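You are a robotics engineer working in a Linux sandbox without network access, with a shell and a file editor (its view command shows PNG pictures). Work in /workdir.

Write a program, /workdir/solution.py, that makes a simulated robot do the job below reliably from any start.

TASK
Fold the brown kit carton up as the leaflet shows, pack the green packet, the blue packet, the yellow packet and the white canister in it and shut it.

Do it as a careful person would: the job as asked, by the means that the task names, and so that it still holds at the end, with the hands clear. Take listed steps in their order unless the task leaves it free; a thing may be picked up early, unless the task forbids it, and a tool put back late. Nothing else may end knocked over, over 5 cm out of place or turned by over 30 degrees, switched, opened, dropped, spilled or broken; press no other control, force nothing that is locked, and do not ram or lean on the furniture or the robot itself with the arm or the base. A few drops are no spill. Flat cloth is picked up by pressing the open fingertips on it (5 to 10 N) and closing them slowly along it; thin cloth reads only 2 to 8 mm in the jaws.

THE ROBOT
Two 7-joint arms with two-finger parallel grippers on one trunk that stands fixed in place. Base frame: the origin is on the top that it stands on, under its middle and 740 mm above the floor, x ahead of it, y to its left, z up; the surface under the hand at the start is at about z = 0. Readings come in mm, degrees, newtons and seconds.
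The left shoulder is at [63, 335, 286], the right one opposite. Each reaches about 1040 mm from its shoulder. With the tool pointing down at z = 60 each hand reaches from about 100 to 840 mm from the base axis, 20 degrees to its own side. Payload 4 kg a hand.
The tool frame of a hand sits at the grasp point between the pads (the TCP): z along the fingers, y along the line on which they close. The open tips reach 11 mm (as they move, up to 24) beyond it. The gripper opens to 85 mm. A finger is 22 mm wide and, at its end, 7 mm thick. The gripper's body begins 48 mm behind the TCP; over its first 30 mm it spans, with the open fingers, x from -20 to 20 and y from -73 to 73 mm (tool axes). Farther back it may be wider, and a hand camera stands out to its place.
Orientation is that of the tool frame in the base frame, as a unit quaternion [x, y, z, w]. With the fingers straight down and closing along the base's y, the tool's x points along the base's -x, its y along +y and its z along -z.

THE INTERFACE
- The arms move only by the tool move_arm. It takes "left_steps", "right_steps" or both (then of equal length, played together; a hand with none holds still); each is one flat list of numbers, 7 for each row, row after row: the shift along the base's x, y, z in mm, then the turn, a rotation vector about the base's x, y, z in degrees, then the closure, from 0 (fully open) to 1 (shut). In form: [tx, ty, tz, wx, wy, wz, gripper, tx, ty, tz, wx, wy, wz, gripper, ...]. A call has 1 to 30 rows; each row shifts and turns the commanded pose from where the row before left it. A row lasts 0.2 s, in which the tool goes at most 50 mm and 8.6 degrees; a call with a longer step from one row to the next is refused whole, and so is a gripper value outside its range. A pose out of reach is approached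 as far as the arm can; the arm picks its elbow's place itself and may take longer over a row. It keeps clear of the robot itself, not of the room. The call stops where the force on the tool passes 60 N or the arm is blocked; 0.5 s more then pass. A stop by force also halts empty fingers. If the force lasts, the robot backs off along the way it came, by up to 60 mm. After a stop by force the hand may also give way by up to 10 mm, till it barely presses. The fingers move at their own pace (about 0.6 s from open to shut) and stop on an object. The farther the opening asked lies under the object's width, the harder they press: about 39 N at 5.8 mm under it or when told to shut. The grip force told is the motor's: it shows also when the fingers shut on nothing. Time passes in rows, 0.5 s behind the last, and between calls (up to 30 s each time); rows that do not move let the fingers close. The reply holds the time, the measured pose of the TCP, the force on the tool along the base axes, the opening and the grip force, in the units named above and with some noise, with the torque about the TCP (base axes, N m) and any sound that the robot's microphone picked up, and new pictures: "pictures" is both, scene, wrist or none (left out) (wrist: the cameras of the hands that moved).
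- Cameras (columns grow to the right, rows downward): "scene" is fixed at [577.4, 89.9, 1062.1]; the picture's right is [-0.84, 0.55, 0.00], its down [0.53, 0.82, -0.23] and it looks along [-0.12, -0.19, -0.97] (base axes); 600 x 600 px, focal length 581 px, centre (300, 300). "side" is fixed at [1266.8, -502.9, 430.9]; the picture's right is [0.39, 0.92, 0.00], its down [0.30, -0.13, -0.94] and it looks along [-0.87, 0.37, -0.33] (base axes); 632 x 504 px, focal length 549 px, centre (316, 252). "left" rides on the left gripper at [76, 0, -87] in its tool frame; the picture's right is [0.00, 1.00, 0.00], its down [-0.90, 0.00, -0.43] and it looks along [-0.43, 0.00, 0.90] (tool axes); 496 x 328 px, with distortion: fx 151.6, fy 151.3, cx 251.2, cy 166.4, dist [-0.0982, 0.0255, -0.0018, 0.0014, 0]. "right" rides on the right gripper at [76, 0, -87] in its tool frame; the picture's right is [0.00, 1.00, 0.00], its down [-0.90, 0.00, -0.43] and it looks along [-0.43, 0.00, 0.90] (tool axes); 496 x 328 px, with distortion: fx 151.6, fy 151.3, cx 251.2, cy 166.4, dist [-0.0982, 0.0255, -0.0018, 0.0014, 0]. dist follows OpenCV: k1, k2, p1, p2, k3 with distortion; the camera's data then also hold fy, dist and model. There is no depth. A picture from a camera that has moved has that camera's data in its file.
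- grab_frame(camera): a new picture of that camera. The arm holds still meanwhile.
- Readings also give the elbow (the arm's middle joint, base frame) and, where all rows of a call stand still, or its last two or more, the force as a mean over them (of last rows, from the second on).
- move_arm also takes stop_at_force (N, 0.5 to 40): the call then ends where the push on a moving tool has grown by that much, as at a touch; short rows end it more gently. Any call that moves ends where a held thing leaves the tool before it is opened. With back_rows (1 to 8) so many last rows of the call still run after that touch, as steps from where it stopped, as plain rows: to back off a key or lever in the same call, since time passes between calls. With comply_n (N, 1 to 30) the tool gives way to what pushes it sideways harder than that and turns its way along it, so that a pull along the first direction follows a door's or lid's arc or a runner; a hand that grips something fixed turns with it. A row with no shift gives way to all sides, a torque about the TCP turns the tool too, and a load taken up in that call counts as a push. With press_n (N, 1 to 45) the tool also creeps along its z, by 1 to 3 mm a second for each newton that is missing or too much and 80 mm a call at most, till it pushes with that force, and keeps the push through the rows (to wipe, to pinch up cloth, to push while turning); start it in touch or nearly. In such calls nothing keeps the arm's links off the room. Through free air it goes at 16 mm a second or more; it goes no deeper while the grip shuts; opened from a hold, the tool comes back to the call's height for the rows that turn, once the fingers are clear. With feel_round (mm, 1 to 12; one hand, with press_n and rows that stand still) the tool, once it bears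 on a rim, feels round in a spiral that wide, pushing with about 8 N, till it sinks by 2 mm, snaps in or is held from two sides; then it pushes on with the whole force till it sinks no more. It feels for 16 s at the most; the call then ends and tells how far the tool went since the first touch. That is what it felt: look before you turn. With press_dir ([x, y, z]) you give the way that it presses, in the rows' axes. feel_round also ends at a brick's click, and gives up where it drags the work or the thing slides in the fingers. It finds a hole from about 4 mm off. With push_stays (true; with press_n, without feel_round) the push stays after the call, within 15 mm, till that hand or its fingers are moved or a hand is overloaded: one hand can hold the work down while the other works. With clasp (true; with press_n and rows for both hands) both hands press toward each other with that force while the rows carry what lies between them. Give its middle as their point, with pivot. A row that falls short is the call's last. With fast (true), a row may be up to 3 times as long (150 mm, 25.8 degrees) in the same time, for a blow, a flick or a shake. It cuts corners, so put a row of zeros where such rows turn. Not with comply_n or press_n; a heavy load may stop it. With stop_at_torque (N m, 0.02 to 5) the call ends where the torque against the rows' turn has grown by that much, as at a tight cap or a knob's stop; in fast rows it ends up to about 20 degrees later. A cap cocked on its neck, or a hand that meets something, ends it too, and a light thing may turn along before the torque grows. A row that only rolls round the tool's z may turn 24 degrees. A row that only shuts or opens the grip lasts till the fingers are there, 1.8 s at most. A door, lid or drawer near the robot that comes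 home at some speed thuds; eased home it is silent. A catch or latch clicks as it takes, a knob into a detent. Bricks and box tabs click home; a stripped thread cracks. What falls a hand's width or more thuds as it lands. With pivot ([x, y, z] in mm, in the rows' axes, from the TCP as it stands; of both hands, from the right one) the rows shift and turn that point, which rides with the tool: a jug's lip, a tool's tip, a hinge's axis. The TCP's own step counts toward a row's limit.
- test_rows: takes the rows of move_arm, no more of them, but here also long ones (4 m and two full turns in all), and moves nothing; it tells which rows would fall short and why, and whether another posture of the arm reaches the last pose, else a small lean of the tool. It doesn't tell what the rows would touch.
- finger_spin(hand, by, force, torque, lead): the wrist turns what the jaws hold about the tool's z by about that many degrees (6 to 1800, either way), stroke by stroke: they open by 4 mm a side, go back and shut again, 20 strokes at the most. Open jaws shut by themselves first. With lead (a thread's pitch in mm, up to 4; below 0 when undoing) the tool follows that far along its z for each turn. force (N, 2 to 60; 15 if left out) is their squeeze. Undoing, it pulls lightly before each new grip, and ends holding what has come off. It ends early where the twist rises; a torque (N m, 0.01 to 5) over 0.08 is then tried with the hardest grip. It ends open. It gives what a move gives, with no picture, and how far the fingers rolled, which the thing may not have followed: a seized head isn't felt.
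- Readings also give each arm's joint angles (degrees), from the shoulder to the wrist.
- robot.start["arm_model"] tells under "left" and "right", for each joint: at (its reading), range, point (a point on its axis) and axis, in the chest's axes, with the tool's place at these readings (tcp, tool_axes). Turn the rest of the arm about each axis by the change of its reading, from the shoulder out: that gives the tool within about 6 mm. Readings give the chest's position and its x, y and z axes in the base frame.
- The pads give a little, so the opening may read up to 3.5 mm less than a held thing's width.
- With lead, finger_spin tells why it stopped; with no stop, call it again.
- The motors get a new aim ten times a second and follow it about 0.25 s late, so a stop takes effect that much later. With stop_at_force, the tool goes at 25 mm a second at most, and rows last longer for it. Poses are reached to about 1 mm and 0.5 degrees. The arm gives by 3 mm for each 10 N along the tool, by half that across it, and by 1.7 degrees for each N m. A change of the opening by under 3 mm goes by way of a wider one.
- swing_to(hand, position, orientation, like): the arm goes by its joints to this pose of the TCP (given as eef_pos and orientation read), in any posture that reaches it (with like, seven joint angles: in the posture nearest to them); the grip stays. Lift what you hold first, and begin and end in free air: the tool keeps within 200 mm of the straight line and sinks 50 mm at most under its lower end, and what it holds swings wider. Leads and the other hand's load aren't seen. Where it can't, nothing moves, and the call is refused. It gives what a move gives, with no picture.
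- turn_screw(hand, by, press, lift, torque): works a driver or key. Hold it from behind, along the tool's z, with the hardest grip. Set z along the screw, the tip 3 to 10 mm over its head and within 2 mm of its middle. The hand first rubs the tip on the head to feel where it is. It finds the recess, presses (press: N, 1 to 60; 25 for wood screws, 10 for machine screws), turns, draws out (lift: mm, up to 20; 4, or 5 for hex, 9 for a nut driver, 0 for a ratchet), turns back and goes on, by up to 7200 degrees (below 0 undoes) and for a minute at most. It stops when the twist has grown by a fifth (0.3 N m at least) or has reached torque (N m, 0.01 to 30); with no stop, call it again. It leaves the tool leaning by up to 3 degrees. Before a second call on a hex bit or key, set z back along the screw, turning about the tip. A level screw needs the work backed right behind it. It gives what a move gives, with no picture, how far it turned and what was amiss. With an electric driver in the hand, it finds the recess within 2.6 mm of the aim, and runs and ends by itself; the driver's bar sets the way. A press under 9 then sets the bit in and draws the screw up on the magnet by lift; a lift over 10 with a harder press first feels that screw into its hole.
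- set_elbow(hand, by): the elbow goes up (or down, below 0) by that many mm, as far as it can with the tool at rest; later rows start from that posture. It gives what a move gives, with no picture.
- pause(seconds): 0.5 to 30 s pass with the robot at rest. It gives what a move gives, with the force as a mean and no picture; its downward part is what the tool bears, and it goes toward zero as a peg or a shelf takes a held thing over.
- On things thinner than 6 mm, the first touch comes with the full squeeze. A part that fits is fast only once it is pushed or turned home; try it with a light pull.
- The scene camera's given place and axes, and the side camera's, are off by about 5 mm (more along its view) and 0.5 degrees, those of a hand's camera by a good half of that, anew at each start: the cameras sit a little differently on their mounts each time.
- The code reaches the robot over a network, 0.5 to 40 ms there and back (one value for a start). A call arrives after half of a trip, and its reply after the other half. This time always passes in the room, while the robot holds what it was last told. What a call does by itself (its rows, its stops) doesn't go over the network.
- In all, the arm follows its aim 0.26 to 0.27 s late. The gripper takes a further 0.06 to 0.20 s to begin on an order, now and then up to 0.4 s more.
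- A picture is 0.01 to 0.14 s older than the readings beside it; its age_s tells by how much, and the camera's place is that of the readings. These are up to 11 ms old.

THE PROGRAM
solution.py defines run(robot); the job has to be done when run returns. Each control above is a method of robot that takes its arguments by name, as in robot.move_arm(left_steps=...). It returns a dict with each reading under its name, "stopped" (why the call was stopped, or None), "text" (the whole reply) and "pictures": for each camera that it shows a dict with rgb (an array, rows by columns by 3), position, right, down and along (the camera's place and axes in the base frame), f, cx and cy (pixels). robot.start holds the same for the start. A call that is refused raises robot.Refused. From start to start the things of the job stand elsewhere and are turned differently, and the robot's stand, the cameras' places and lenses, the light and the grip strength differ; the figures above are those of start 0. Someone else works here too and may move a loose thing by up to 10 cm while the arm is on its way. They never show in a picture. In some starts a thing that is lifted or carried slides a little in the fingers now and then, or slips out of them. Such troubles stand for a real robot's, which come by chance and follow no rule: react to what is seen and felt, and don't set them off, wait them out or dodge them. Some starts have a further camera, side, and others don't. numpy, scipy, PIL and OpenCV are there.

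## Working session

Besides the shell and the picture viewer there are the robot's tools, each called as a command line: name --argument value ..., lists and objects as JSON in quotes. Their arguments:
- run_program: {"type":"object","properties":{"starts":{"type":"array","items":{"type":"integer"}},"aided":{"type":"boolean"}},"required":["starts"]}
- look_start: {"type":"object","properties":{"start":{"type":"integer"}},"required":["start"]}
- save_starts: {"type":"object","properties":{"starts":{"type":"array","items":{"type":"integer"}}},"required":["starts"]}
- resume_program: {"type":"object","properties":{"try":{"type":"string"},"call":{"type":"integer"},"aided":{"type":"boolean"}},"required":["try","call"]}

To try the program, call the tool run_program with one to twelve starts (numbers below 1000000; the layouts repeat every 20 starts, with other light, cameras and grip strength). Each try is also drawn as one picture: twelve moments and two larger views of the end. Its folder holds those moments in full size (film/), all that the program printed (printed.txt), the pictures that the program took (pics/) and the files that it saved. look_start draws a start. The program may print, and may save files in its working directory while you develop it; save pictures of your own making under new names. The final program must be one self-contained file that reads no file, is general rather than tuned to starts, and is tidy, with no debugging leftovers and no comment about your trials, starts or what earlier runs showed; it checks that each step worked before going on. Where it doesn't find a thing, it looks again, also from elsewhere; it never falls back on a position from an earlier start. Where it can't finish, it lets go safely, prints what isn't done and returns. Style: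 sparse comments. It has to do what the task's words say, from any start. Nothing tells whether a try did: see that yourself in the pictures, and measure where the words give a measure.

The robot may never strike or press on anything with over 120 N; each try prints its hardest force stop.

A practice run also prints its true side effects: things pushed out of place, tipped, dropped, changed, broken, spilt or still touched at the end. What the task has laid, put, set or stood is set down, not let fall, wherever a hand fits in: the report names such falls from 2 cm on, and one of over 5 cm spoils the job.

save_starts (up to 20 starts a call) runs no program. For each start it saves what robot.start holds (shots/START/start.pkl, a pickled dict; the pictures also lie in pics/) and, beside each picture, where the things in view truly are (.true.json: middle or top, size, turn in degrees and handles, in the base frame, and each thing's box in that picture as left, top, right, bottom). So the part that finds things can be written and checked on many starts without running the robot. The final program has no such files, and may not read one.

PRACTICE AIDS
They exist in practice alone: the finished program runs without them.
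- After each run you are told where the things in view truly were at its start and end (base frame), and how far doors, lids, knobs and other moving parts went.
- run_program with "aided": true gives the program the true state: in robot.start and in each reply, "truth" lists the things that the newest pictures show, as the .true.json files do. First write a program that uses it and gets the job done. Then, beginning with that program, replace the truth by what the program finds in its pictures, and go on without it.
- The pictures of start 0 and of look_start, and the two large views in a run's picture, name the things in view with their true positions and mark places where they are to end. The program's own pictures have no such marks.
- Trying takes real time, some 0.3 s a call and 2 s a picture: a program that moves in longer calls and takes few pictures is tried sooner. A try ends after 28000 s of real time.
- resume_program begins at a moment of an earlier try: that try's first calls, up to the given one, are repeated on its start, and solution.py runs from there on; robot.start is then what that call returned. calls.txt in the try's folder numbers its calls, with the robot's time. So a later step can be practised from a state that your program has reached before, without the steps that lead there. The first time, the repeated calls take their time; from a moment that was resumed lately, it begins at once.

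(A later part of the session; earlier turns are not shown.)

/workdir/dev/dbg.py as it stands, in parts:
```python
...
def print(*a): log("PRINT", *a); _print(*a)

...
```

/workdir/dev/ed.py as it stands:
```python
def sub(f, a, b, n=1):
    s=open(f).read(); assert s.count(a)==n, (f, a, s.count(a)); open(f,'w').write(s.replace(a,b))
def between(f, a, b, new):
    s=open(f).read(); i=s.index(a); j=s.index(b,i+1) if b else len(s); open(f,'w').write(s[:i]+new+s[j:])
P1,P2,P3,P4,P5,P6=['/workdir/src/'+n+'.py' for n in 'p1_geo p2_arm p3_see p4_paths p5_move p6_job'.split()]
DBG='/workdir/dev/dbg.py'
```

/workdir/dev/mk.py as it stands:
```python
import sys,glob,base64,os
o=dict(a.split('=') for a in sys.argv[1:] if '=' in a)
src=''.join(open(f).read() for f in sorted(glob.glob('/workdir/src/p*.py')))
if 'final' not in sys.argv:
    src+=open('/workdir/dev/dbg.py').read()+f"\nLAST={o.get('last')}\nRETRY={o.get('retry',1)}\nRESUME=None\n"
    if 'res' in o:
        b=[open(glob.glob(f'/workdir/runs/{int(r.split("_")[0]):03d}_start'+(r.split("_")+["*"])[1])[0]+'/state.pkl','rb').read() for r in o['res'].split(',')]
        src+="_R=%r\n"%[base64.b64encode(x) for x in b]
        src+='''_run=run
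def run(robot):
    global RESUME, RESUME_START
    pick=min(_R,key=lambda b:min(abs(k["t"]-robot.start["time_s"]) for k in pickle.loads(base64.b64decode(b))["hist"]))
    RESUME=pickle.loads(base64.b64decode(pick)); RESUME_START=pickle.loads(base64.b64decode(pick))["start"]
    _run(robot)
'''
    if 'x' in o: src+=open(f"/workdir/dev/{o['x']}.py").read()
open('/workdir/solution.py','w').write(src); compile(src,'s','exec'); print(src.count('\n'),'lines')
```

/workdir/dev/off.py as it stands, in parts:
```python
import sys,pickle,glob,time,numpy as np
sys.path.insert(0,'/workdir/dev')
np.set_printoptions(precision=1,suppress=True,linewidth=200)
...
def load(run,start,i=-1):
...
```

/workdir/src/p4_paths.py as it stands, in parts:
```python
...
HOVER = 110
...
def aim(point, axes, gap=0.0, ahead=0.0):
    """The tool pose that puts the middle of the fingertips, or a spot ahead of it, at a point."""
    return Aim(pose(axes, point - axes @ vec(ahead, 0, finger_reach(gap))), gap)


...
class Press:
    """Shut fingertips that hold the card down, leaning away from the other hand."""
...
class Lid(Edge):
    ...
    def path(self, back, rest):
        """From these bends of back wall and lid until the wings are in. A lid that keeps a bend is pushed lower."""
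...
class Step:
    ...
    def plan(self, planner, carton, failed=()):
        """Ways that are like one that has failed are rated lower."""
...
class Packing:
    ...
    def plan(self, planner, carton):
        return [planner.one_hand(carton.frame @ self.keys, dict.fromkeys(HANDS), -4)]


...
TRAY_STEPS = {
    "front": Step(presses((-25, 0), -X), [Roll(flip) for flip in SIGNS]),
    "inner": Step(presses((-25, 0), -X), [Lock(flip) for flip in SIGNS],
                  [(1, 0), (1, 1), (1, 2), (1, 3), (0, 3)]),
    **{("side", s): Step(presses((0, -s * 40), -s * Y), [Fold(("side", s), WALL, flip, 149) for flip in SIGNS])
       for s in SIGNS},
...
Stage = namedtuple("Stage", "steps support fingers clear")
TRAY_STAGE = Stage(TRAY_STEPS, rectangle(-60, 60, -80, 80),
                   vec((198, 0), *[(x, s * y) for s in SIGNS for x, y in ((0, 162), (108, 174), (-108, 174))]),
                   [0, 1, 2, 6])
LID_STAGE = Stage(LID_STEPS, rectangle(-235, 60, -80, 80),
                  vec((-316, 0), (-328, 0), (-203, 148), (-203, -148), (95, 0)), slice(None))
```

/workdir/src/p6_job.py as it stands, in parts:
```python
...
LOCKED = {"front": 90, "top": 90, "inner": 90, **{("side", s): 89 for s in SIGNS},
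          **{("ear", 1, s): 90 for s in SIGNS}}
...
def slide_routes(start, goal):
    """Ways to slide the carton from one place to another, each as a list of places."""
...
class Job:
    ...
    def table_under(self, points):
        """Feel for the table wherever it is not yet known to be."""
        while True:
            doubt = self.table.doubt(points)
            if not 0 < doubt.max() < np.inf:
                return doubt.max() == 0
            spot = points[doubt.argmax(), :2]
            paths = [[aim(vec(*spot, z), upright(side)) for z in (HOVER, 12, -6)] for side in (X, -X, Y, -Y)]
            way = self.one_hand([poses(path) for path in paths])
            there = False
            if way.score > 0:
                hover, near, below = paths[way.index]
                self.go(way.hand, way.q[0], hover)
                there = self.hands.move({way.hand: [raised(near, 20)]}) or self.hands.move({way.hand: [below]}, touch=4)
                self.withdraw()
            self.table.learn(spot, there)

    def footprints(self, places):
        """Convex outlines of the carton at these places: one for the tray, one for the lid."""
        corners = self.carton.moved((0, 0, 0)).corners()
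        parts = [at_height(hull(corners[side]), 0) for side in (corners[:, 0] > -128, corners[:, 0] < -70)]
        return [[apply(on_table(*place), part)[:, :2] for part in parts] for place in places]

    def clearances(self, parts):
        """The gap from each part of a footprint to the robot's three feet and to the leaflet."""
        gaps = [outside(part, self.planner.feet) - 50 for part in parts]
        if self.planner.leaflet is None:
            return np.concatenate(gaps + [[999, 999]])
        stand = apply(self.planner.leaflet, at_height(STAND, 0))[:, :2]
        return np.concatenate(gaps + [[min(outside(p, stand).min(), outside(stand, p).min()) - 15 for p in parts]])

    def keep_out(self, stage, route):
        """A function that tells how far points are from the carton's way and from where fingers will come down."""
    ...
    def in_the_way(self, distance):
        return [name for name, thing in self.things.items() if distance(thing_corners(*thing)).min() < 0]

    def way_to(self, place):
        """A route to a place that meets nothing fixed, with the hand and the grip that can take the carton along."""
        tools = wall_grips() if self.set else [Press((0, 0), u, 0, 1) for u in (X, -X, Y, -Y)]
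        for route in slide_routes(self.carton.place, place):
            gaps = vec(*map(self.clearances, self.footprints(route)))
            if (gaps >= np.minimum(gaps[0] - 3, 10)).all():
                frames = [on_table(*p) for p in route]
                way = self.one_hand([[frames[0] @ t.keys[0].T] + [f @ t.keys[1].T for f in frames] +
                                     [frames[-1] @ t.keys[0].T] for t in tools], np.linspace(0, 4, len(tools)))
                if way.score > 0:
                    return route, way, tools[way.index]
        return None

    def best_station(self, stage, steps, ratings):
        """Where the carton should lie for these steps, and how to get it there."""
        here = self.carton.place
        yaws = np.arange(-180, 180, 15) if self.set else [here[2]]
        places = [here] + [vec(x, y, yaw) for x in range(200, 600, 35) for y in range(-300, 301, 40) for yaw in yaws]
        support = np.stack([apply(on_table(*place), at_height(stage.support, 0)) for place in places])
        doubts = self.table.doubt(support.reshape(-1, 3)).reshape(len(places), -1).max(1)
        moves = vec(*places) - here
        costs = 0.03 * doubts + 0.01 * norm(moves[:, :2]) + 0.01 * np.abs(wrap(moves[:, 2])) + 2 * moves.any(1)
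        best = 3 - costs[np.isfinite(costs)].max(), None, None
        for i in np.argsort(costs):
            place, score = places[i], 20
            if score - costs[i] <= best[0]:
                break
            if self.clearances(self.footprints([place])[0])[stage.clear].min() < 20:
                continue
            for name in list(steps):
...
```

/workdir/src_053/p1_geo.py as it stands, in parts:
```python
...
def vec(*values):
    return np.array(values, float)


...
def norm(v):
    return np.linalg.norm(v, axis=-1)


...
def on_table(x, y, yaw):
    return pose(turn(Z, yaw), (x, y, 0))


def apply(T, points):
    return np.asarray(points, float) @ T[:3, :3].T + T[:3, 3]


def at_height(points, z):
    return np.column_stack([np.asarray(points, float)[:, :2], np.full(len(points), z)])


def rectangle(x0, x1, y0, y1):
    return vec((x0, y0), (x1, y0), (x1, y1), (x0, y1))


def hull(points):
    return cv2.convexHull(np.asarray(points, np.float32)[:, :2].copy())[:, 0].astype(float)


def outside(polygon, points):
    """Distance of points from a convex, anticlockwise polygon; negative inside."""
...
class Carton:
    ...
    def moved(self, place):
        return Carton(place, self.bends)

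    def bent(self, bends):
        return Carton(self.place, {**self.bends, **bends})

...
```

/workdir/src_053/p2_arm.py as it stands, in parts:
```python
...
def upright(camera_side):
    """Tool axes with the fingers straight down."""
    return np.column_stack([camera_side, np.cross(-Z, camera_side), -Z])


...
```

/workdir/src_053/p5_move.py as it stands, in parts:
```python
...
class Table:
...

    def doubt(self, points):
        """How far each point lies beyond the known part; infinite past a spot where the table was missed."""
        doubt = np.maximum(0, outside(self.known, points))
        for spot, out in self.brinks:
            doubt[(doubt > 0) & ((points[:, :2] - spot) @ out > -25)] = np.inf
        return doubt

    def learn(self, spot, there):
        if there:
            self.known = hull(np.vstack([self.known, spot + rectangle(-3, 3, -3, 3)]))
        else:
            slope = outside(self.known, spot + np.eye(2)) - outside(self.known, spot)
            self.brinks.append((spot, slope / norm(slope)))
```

View /workdir/tmp/m.png

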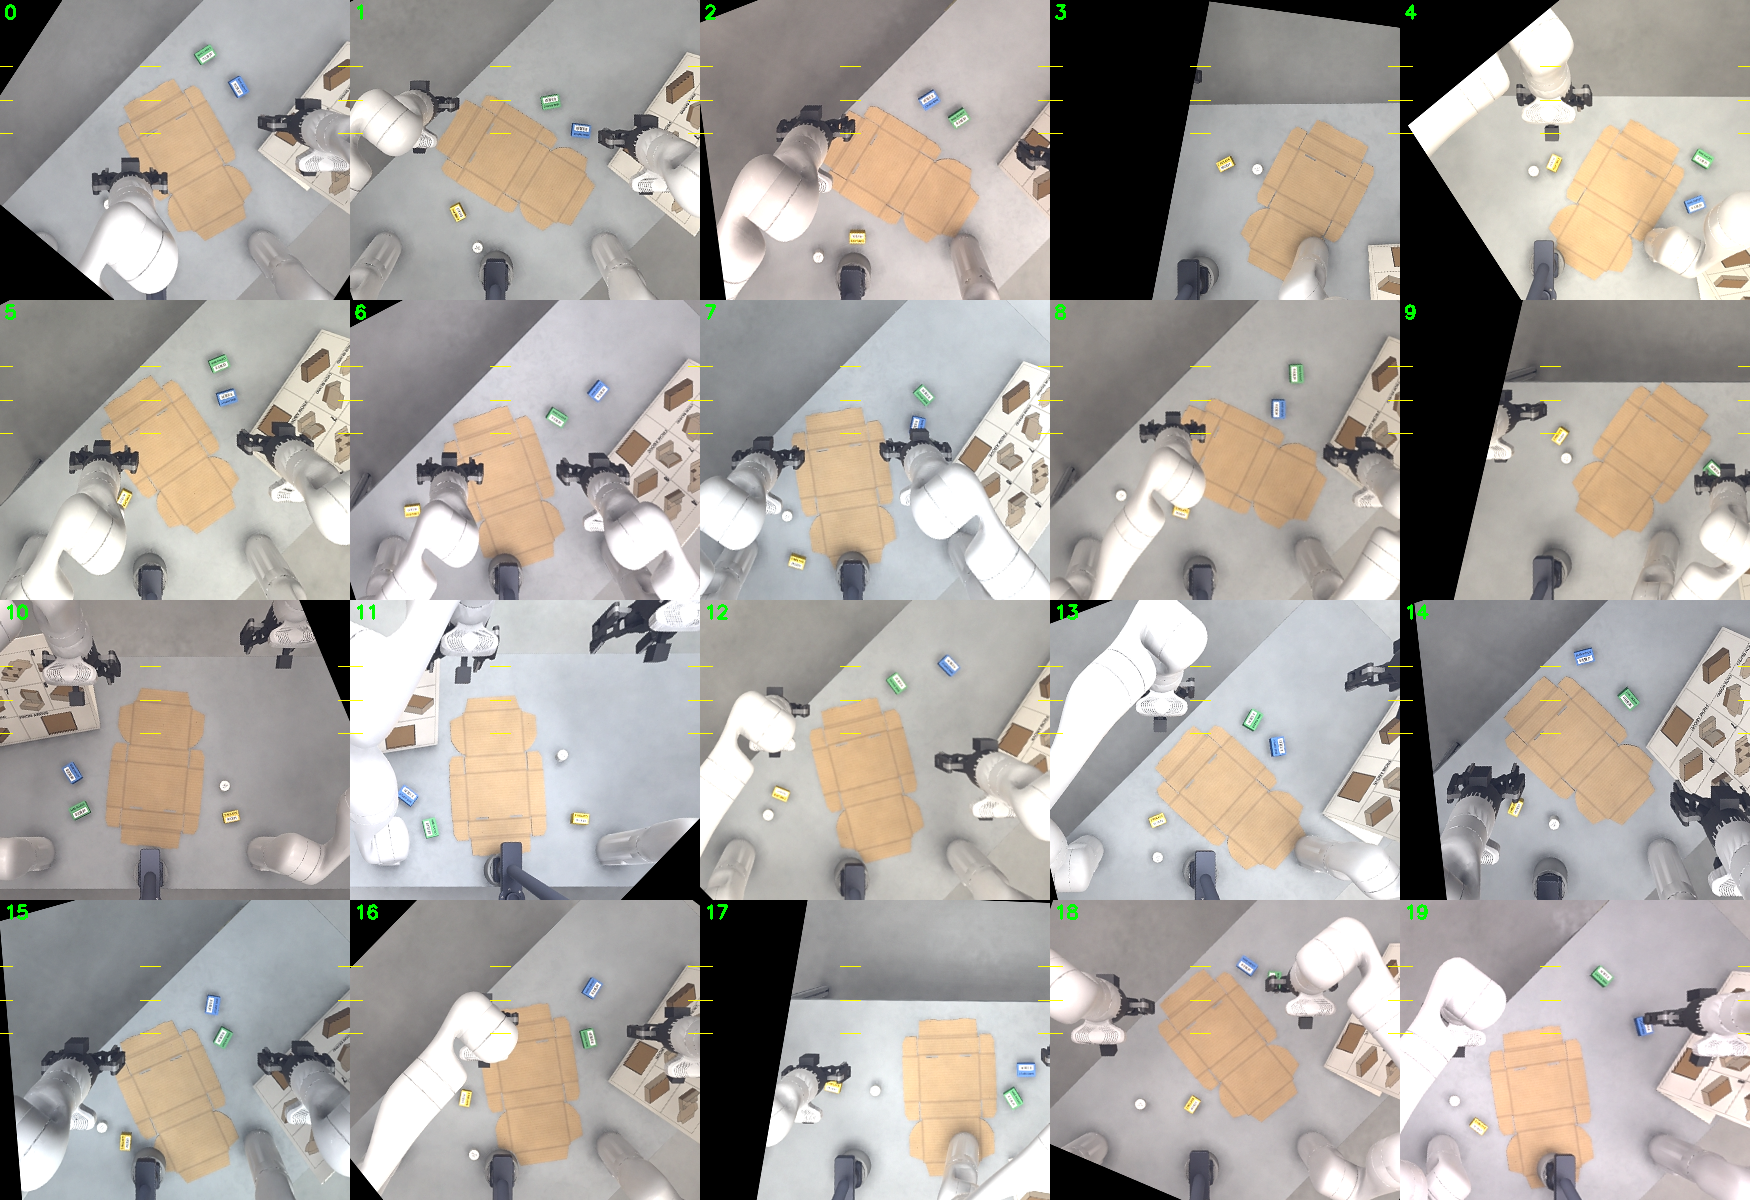

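```bash
cd /workdir; cat > tmp/e4.py <<'EOF'
import sys; sys.path.insert(0,'/workdir/dev')
from ed import *
between(P5,"    def doubt(self, points):",None,'''    def doubt(self, points):
        """How far each point lies beyond the known part: more near a spot where the table was missed, infinite behind it."""
        doubt = np.maximum(0, outside(self.known, points))
        for spot in self.brinks:
            slope = outside(self.known, spot + np.eye(2)) - outside(self.known, spot)
            apex = spot - 25 * slope / norm(slope)
            shadow = hull(np.vstack([apex, apex + 20 * (spot - self.known)]))
            doubt[(doubt > 0) & ((points[:, :2] - apex) @ slope > 0)] += 150
            doubt[(doubt > 0) & (outside(shadow, points) < 0)] = np.inf
        return doubt

    def learn(self, spot, there):
        if there:
            self.known = hull(np.vstack([self.known, spot + rectangle(-3, 3, -3, 3)]))
        else:
            self.brinks.append(spot)
''')
sub(P6,'''        for route in slide_routes(self.carton.place, place):
''','''        here = self.carton.place
        ahead = vec(*apply(self.carton.frame, 130 * X)[:2], here[2])
        routes = list(slide_routes(here, place))
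        if not self.table.doubt(ahead[None]).any():
            routes += [next(slide_routes(here, ahead))[:-1] + route for route in slide_routes(ahead, place)]
        for route in routes:
''')
EOF
python3 tmp/e4.py; sed -i 's/j.table.brinks=k\[.table.\]\[1\]/j.table.brinks=[b[0] if isinstance(b,tuple) else b for b in k["table"][1]]/' dev/off.py
cat > tmp/t5.py <<'EOF'
import sys; sys.path.insert(0,'/workdir/dev')
from off import *
def edge(st):
    L=st%20
    if L in (3,4,9,17): e={3:487,4:510,9:552,17:500}[L]; return lambda p:p[0]<e
    if L in (10,11): return lambda p:p[0]<628
    e={0:640,1:630,2:640,6:610,7:630,18:640}[L]; return lambda p:p[0]+p[1]<e
for run,st,cut in ((53,104,0),(53,104,25),(53,103,0),(53,117,0),(53,106,0),(53,107,0),(53,102,0),(53,101,0),(53,110,0)):
    j=load(run,st,1); on=edge(st); out=[]
    for stage in (TRAY_STAGE,LID_STAGE):
        R={}; t=time.time(); n=0
        try:
            while True:
                p,w=j.best_station(stage,list(stage.steps),R); pts=apply(on_table(*p),at_height(stage.support,0))
                while 0<j.table.doubt(pts).max()<np.inf:
                    s=pts[j.table.doubt(pts).argmax(),:2]; j.table.learn(s,on(s+(cut,0))); n+=1
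                if j.table.doubt(pts).max()==0: break
            out+=[p,'score %.0f'%min(v for k,v in R.items() if k[1:]==tuple(p)),'probes',n,'way',len(w[0]),j.in_the_way(j.keep_out(stage,w[0])),'%.0fs'%(time.time()-t)]
            j.carton=j.carton.moved(p).bent(LOCKED); j.set=LOCKED
        except GiveUp as e: out+=[e,n]; break
    print(st,*out)
EOF
python3 tmp/t5.py
```

```text
104 [375.  100.  329.1] score 16 probes 3 way 15 ['green packet', 'yellow packet', 'white canister'] 3s [305. 220. 120.] score 24 probes 3 way 18 ['yellow packet', 'white canister'] 18s
104 [375.  100.  329.1] score 16 probes 3 way 15 ['green packet', 'yellow packet', 'white canister'] 3s [270. 300. 120.] score 20 probes 4 way 18 ['yellow packet', 'white canister'] 22s
103 there is no place where both hands can work on the carton 4
117 [ 410.  -300.     2.6] score 11 probes 3 way 6 ['green packet', 'blue packet'] 1s [ 305. -260. -120.] score 23 probes 1 way 15 ['green packet', 'white canister'] 6s
106 [410.  -20.   18.6] score 19 probes 1 way 5 ['green packet'] 1s [ 375. -180. -120.] score 24 probes 3 way 16 ['green packet'] 17s
107 [410.   20.    8.7] score 13 probes 1 way 5 [] 1s [305. 140. 135.] score 19 probes 3 way 15 [] 15s
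102 [ 410.  -100.    58.1] score 22 probes 1 way 5 ['green packet', 'blue packet'] 1s [ 305. -220. -120.] score 24 probes 0 way 20 ['green packet', 'blue packet'] 14s
101 [480.  -60.   58.6] score 23 probes 1 way 10 ['green packet', 'blue packet'] 2s [ 375. -180. -120.] score 24 probes 1 way 20 ['green packet', 'blue packet'] 17s
110 [ 515.  -140.   174.5] score 26 probes 2 way 9 ['white canister'] 1s [515. -60.  75.] score 20 probes 2 way 12 [] 8s
```

```bash
cd /workdir; python3 - <<'EOF'
import sys; sys.path.insert(0,'/workdir/dev')
from ed import *
sub(P4,"TRAY_STAGE = Stage(TRAY_STEPS, rectangle(-60, 60, -80, 80),","TRAY_STAGE = Stage(TRAY_STEPS, vec((73, 0), (40, 70), (-60, 70), (-60, -70), (40, -70)),")
EOF
cat > tmp/t6.py <<'EOF'
import sys; sys.path.insert(0,'/workdir/dev')
from off import *
j=load(53,103,1); print(j.carton.place, j.clearances(j.footprints([j.carton.place])[0]))
yaw=j.carton.place[2]
for y in range(-300,301,40):
    row=[]
    for x in range(305,450,35):
        p=vec(x,y,yaw)
        c=j.clearances(j.footprints([p])[0])[TRAY_STAGE.clear].min()
        s=min(st.plan(j.planner,j.carton.moved(p))[0].score for st in TRAY_STEPS.values()) if c>20 else -999
        w=j.way_to(p) if s>0 else None
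        row.append('%4.0f/%2d'%(s,len(w[0]) if w else 0))
    print(y,*row)
EOF
python3 tmp/t6.py; grep -E "station|probe" runs/053_start103/log.txt | cut -c1-150
```

```text
[ 257.6 -337.6  331.6] [217.5 468.    0.9  89.5 399.  -94.5  60.8  70.7]
-300  -34/ 0  -99/ 0  -99/ 0  -99/ 0  -99/ 0
-260  -41/ 0   -7/ 0  -24/ 0  -25/ 0  -99/ 0
-220  -22/ 0  -20/ 0  -24/ 0  -14/ 0   -4/ 0
-180  -27/ 0  -30/ 0  -20/ 0  -10/ 0   -1/ 0
-140  -30/ 0  -23/ 0  -14/ 0   -6/ 0    3/ 9
-100  -29/ 0  -19/ 0   -8/ 0    2/ 9    8/ 9
-60  -25/ 0  -16/ 0   -5/ 0    4/10   13/10
-20  -19/ 0  -11/ 0   -1/ 0    7/10   16/11
20  -11/ 0   -4/ 0    5/ 0   12/11   19/11
60   -2/ 0    3/ 0   10/ 0   17/12   23/12
100   -2/ 0    7/ 0   13/ 0   19/ 0   18/13
140   -4/ 0    6/ 0   12/ 0   13/ 0    4/14
180   -6/ 0    4/ 0    6/ 0    8/ 0  -61/ 0
220  -15/ 0   -6/ 0   -2/ 0  -51/ 0  -64/ 0
260  -19/ 0   -9/ 0  -31/ 0  -57/ 0  -78/ 0
300   -4/ 0  -62/ 0  -49/ 0  -70/ 0  -78/ 0
  station [480.  -60.  331.6] {'e++': 27, 'e--': 22, 's-': 20, 's+': 27, 'in': 21, 'fr': 22, 'e-+': 27, 'e+-': 28}
  probe [570.9 -18.2] False
  station [410.   60.  331.6] {'in': 25, 's-': 17, 'e-+': 26, 'e--': 28, 'e++': 27, 's+': 27, 'fr': 26, 'e+-': 28}
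  probe [500.9 101.8] True
  station [410.   20.  342.4] {'s-': 19, 'fr': 24, 'in': 23, 's+': 27, 'e++': 27, 'e-+': 23, 'e+-': 28, 'e--': 21}
  station [ 410. -100.  -90.] {'pi': 28, 'w+': 28, 'w-': 27, 'li': 22, 'fl': 28, 'ba': 28, 'pa': 30}
  probe [ 490. -160.] True
  probe [490. 135.] True
```

```bash
cd /workdir; python3 - <<'EOF'
import sys; sys.path.insert(0,'/workdir/dev')
from ed import *
sub(P6,"[Press((0, 0), u, 0, 1) for u in (X, -X, Y, -Y)]","[Press((-50, 0), u, 0, 1) for u in (X, -X, Y, -Y)]")
sub(P5,'''            slope = outside(self.known, spot + np.eye(2)) - outside(self.known, spot)
            apex = spot - 25 * slope / norm(slope)
''','''            apex = spot - 15 * self.outward(spot)
''')
sub(P5,"((points[:, :2] - apex) @ slope > 0)","((points[:, :2] - apex) @ self.outward(spot) > 0)")
sub(P5,'''    def doubt(self, points):''','''    def outward(self, spot):
        slope = outside(self.known, spot + np.eye(2)) - outside(self.known, spot)
        return slope / norm(slope)

    def doubt(self, points):''')
sub(P6,"paths = [[aim(vec(*spot, z), upright(side)) for z in (HOVER, 12, -6)] for side in (X, -X, Y, -Y)]",
"probe = spot + 8 * self.table.outward(spot)\n            paths = [[aim(vec(*probe, z), upright(side)) for z in (HOVER, 12, -6)] for side in (X, -X, Y, -Y)]")
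EOF
python3 tmp/t5.py | head -5; python3 dev/mk.py
```

```text
104 [410.   60.  329.1] score 16 probes 4 way 10 ['yellow packet', 'white canister'] 3s [ 270. -300. -120.] score 19 probes 1 way 11 ['yellow packet', 'white canister'] 12s
104 [410.   60.  329.1] score 16 probes 4 way 10 ['yellow packet', 'white canister'] 3s [ 270. -300. -120.] score 19 probes 1 way 11 ['yellow packet', 'white canister'] 12s
103 [410.  -60.  331.6] score 4 probes 6 way 10 ['yellow packet', 'white canister'] 3s [ 270. -300. -120.] score 19 probes 1 way 12 ['yellow packet', 'white canister'] 10s
117 [ 410.  -300.     2.6] score 11 probes 3 way 6 ['green packet', 'blue packet'] 1s [ 270. -300. -135.] score 19 probes 2 way 16 ['green packet', 'blue packet'] 8s
106 [410.  -20.   18.6] score 19 probes 1 way 5 ['green packet'] 1s [375. 100. 120.] score 17 probes 5 way 13 ['green packet'] 23s
2039 lines
```

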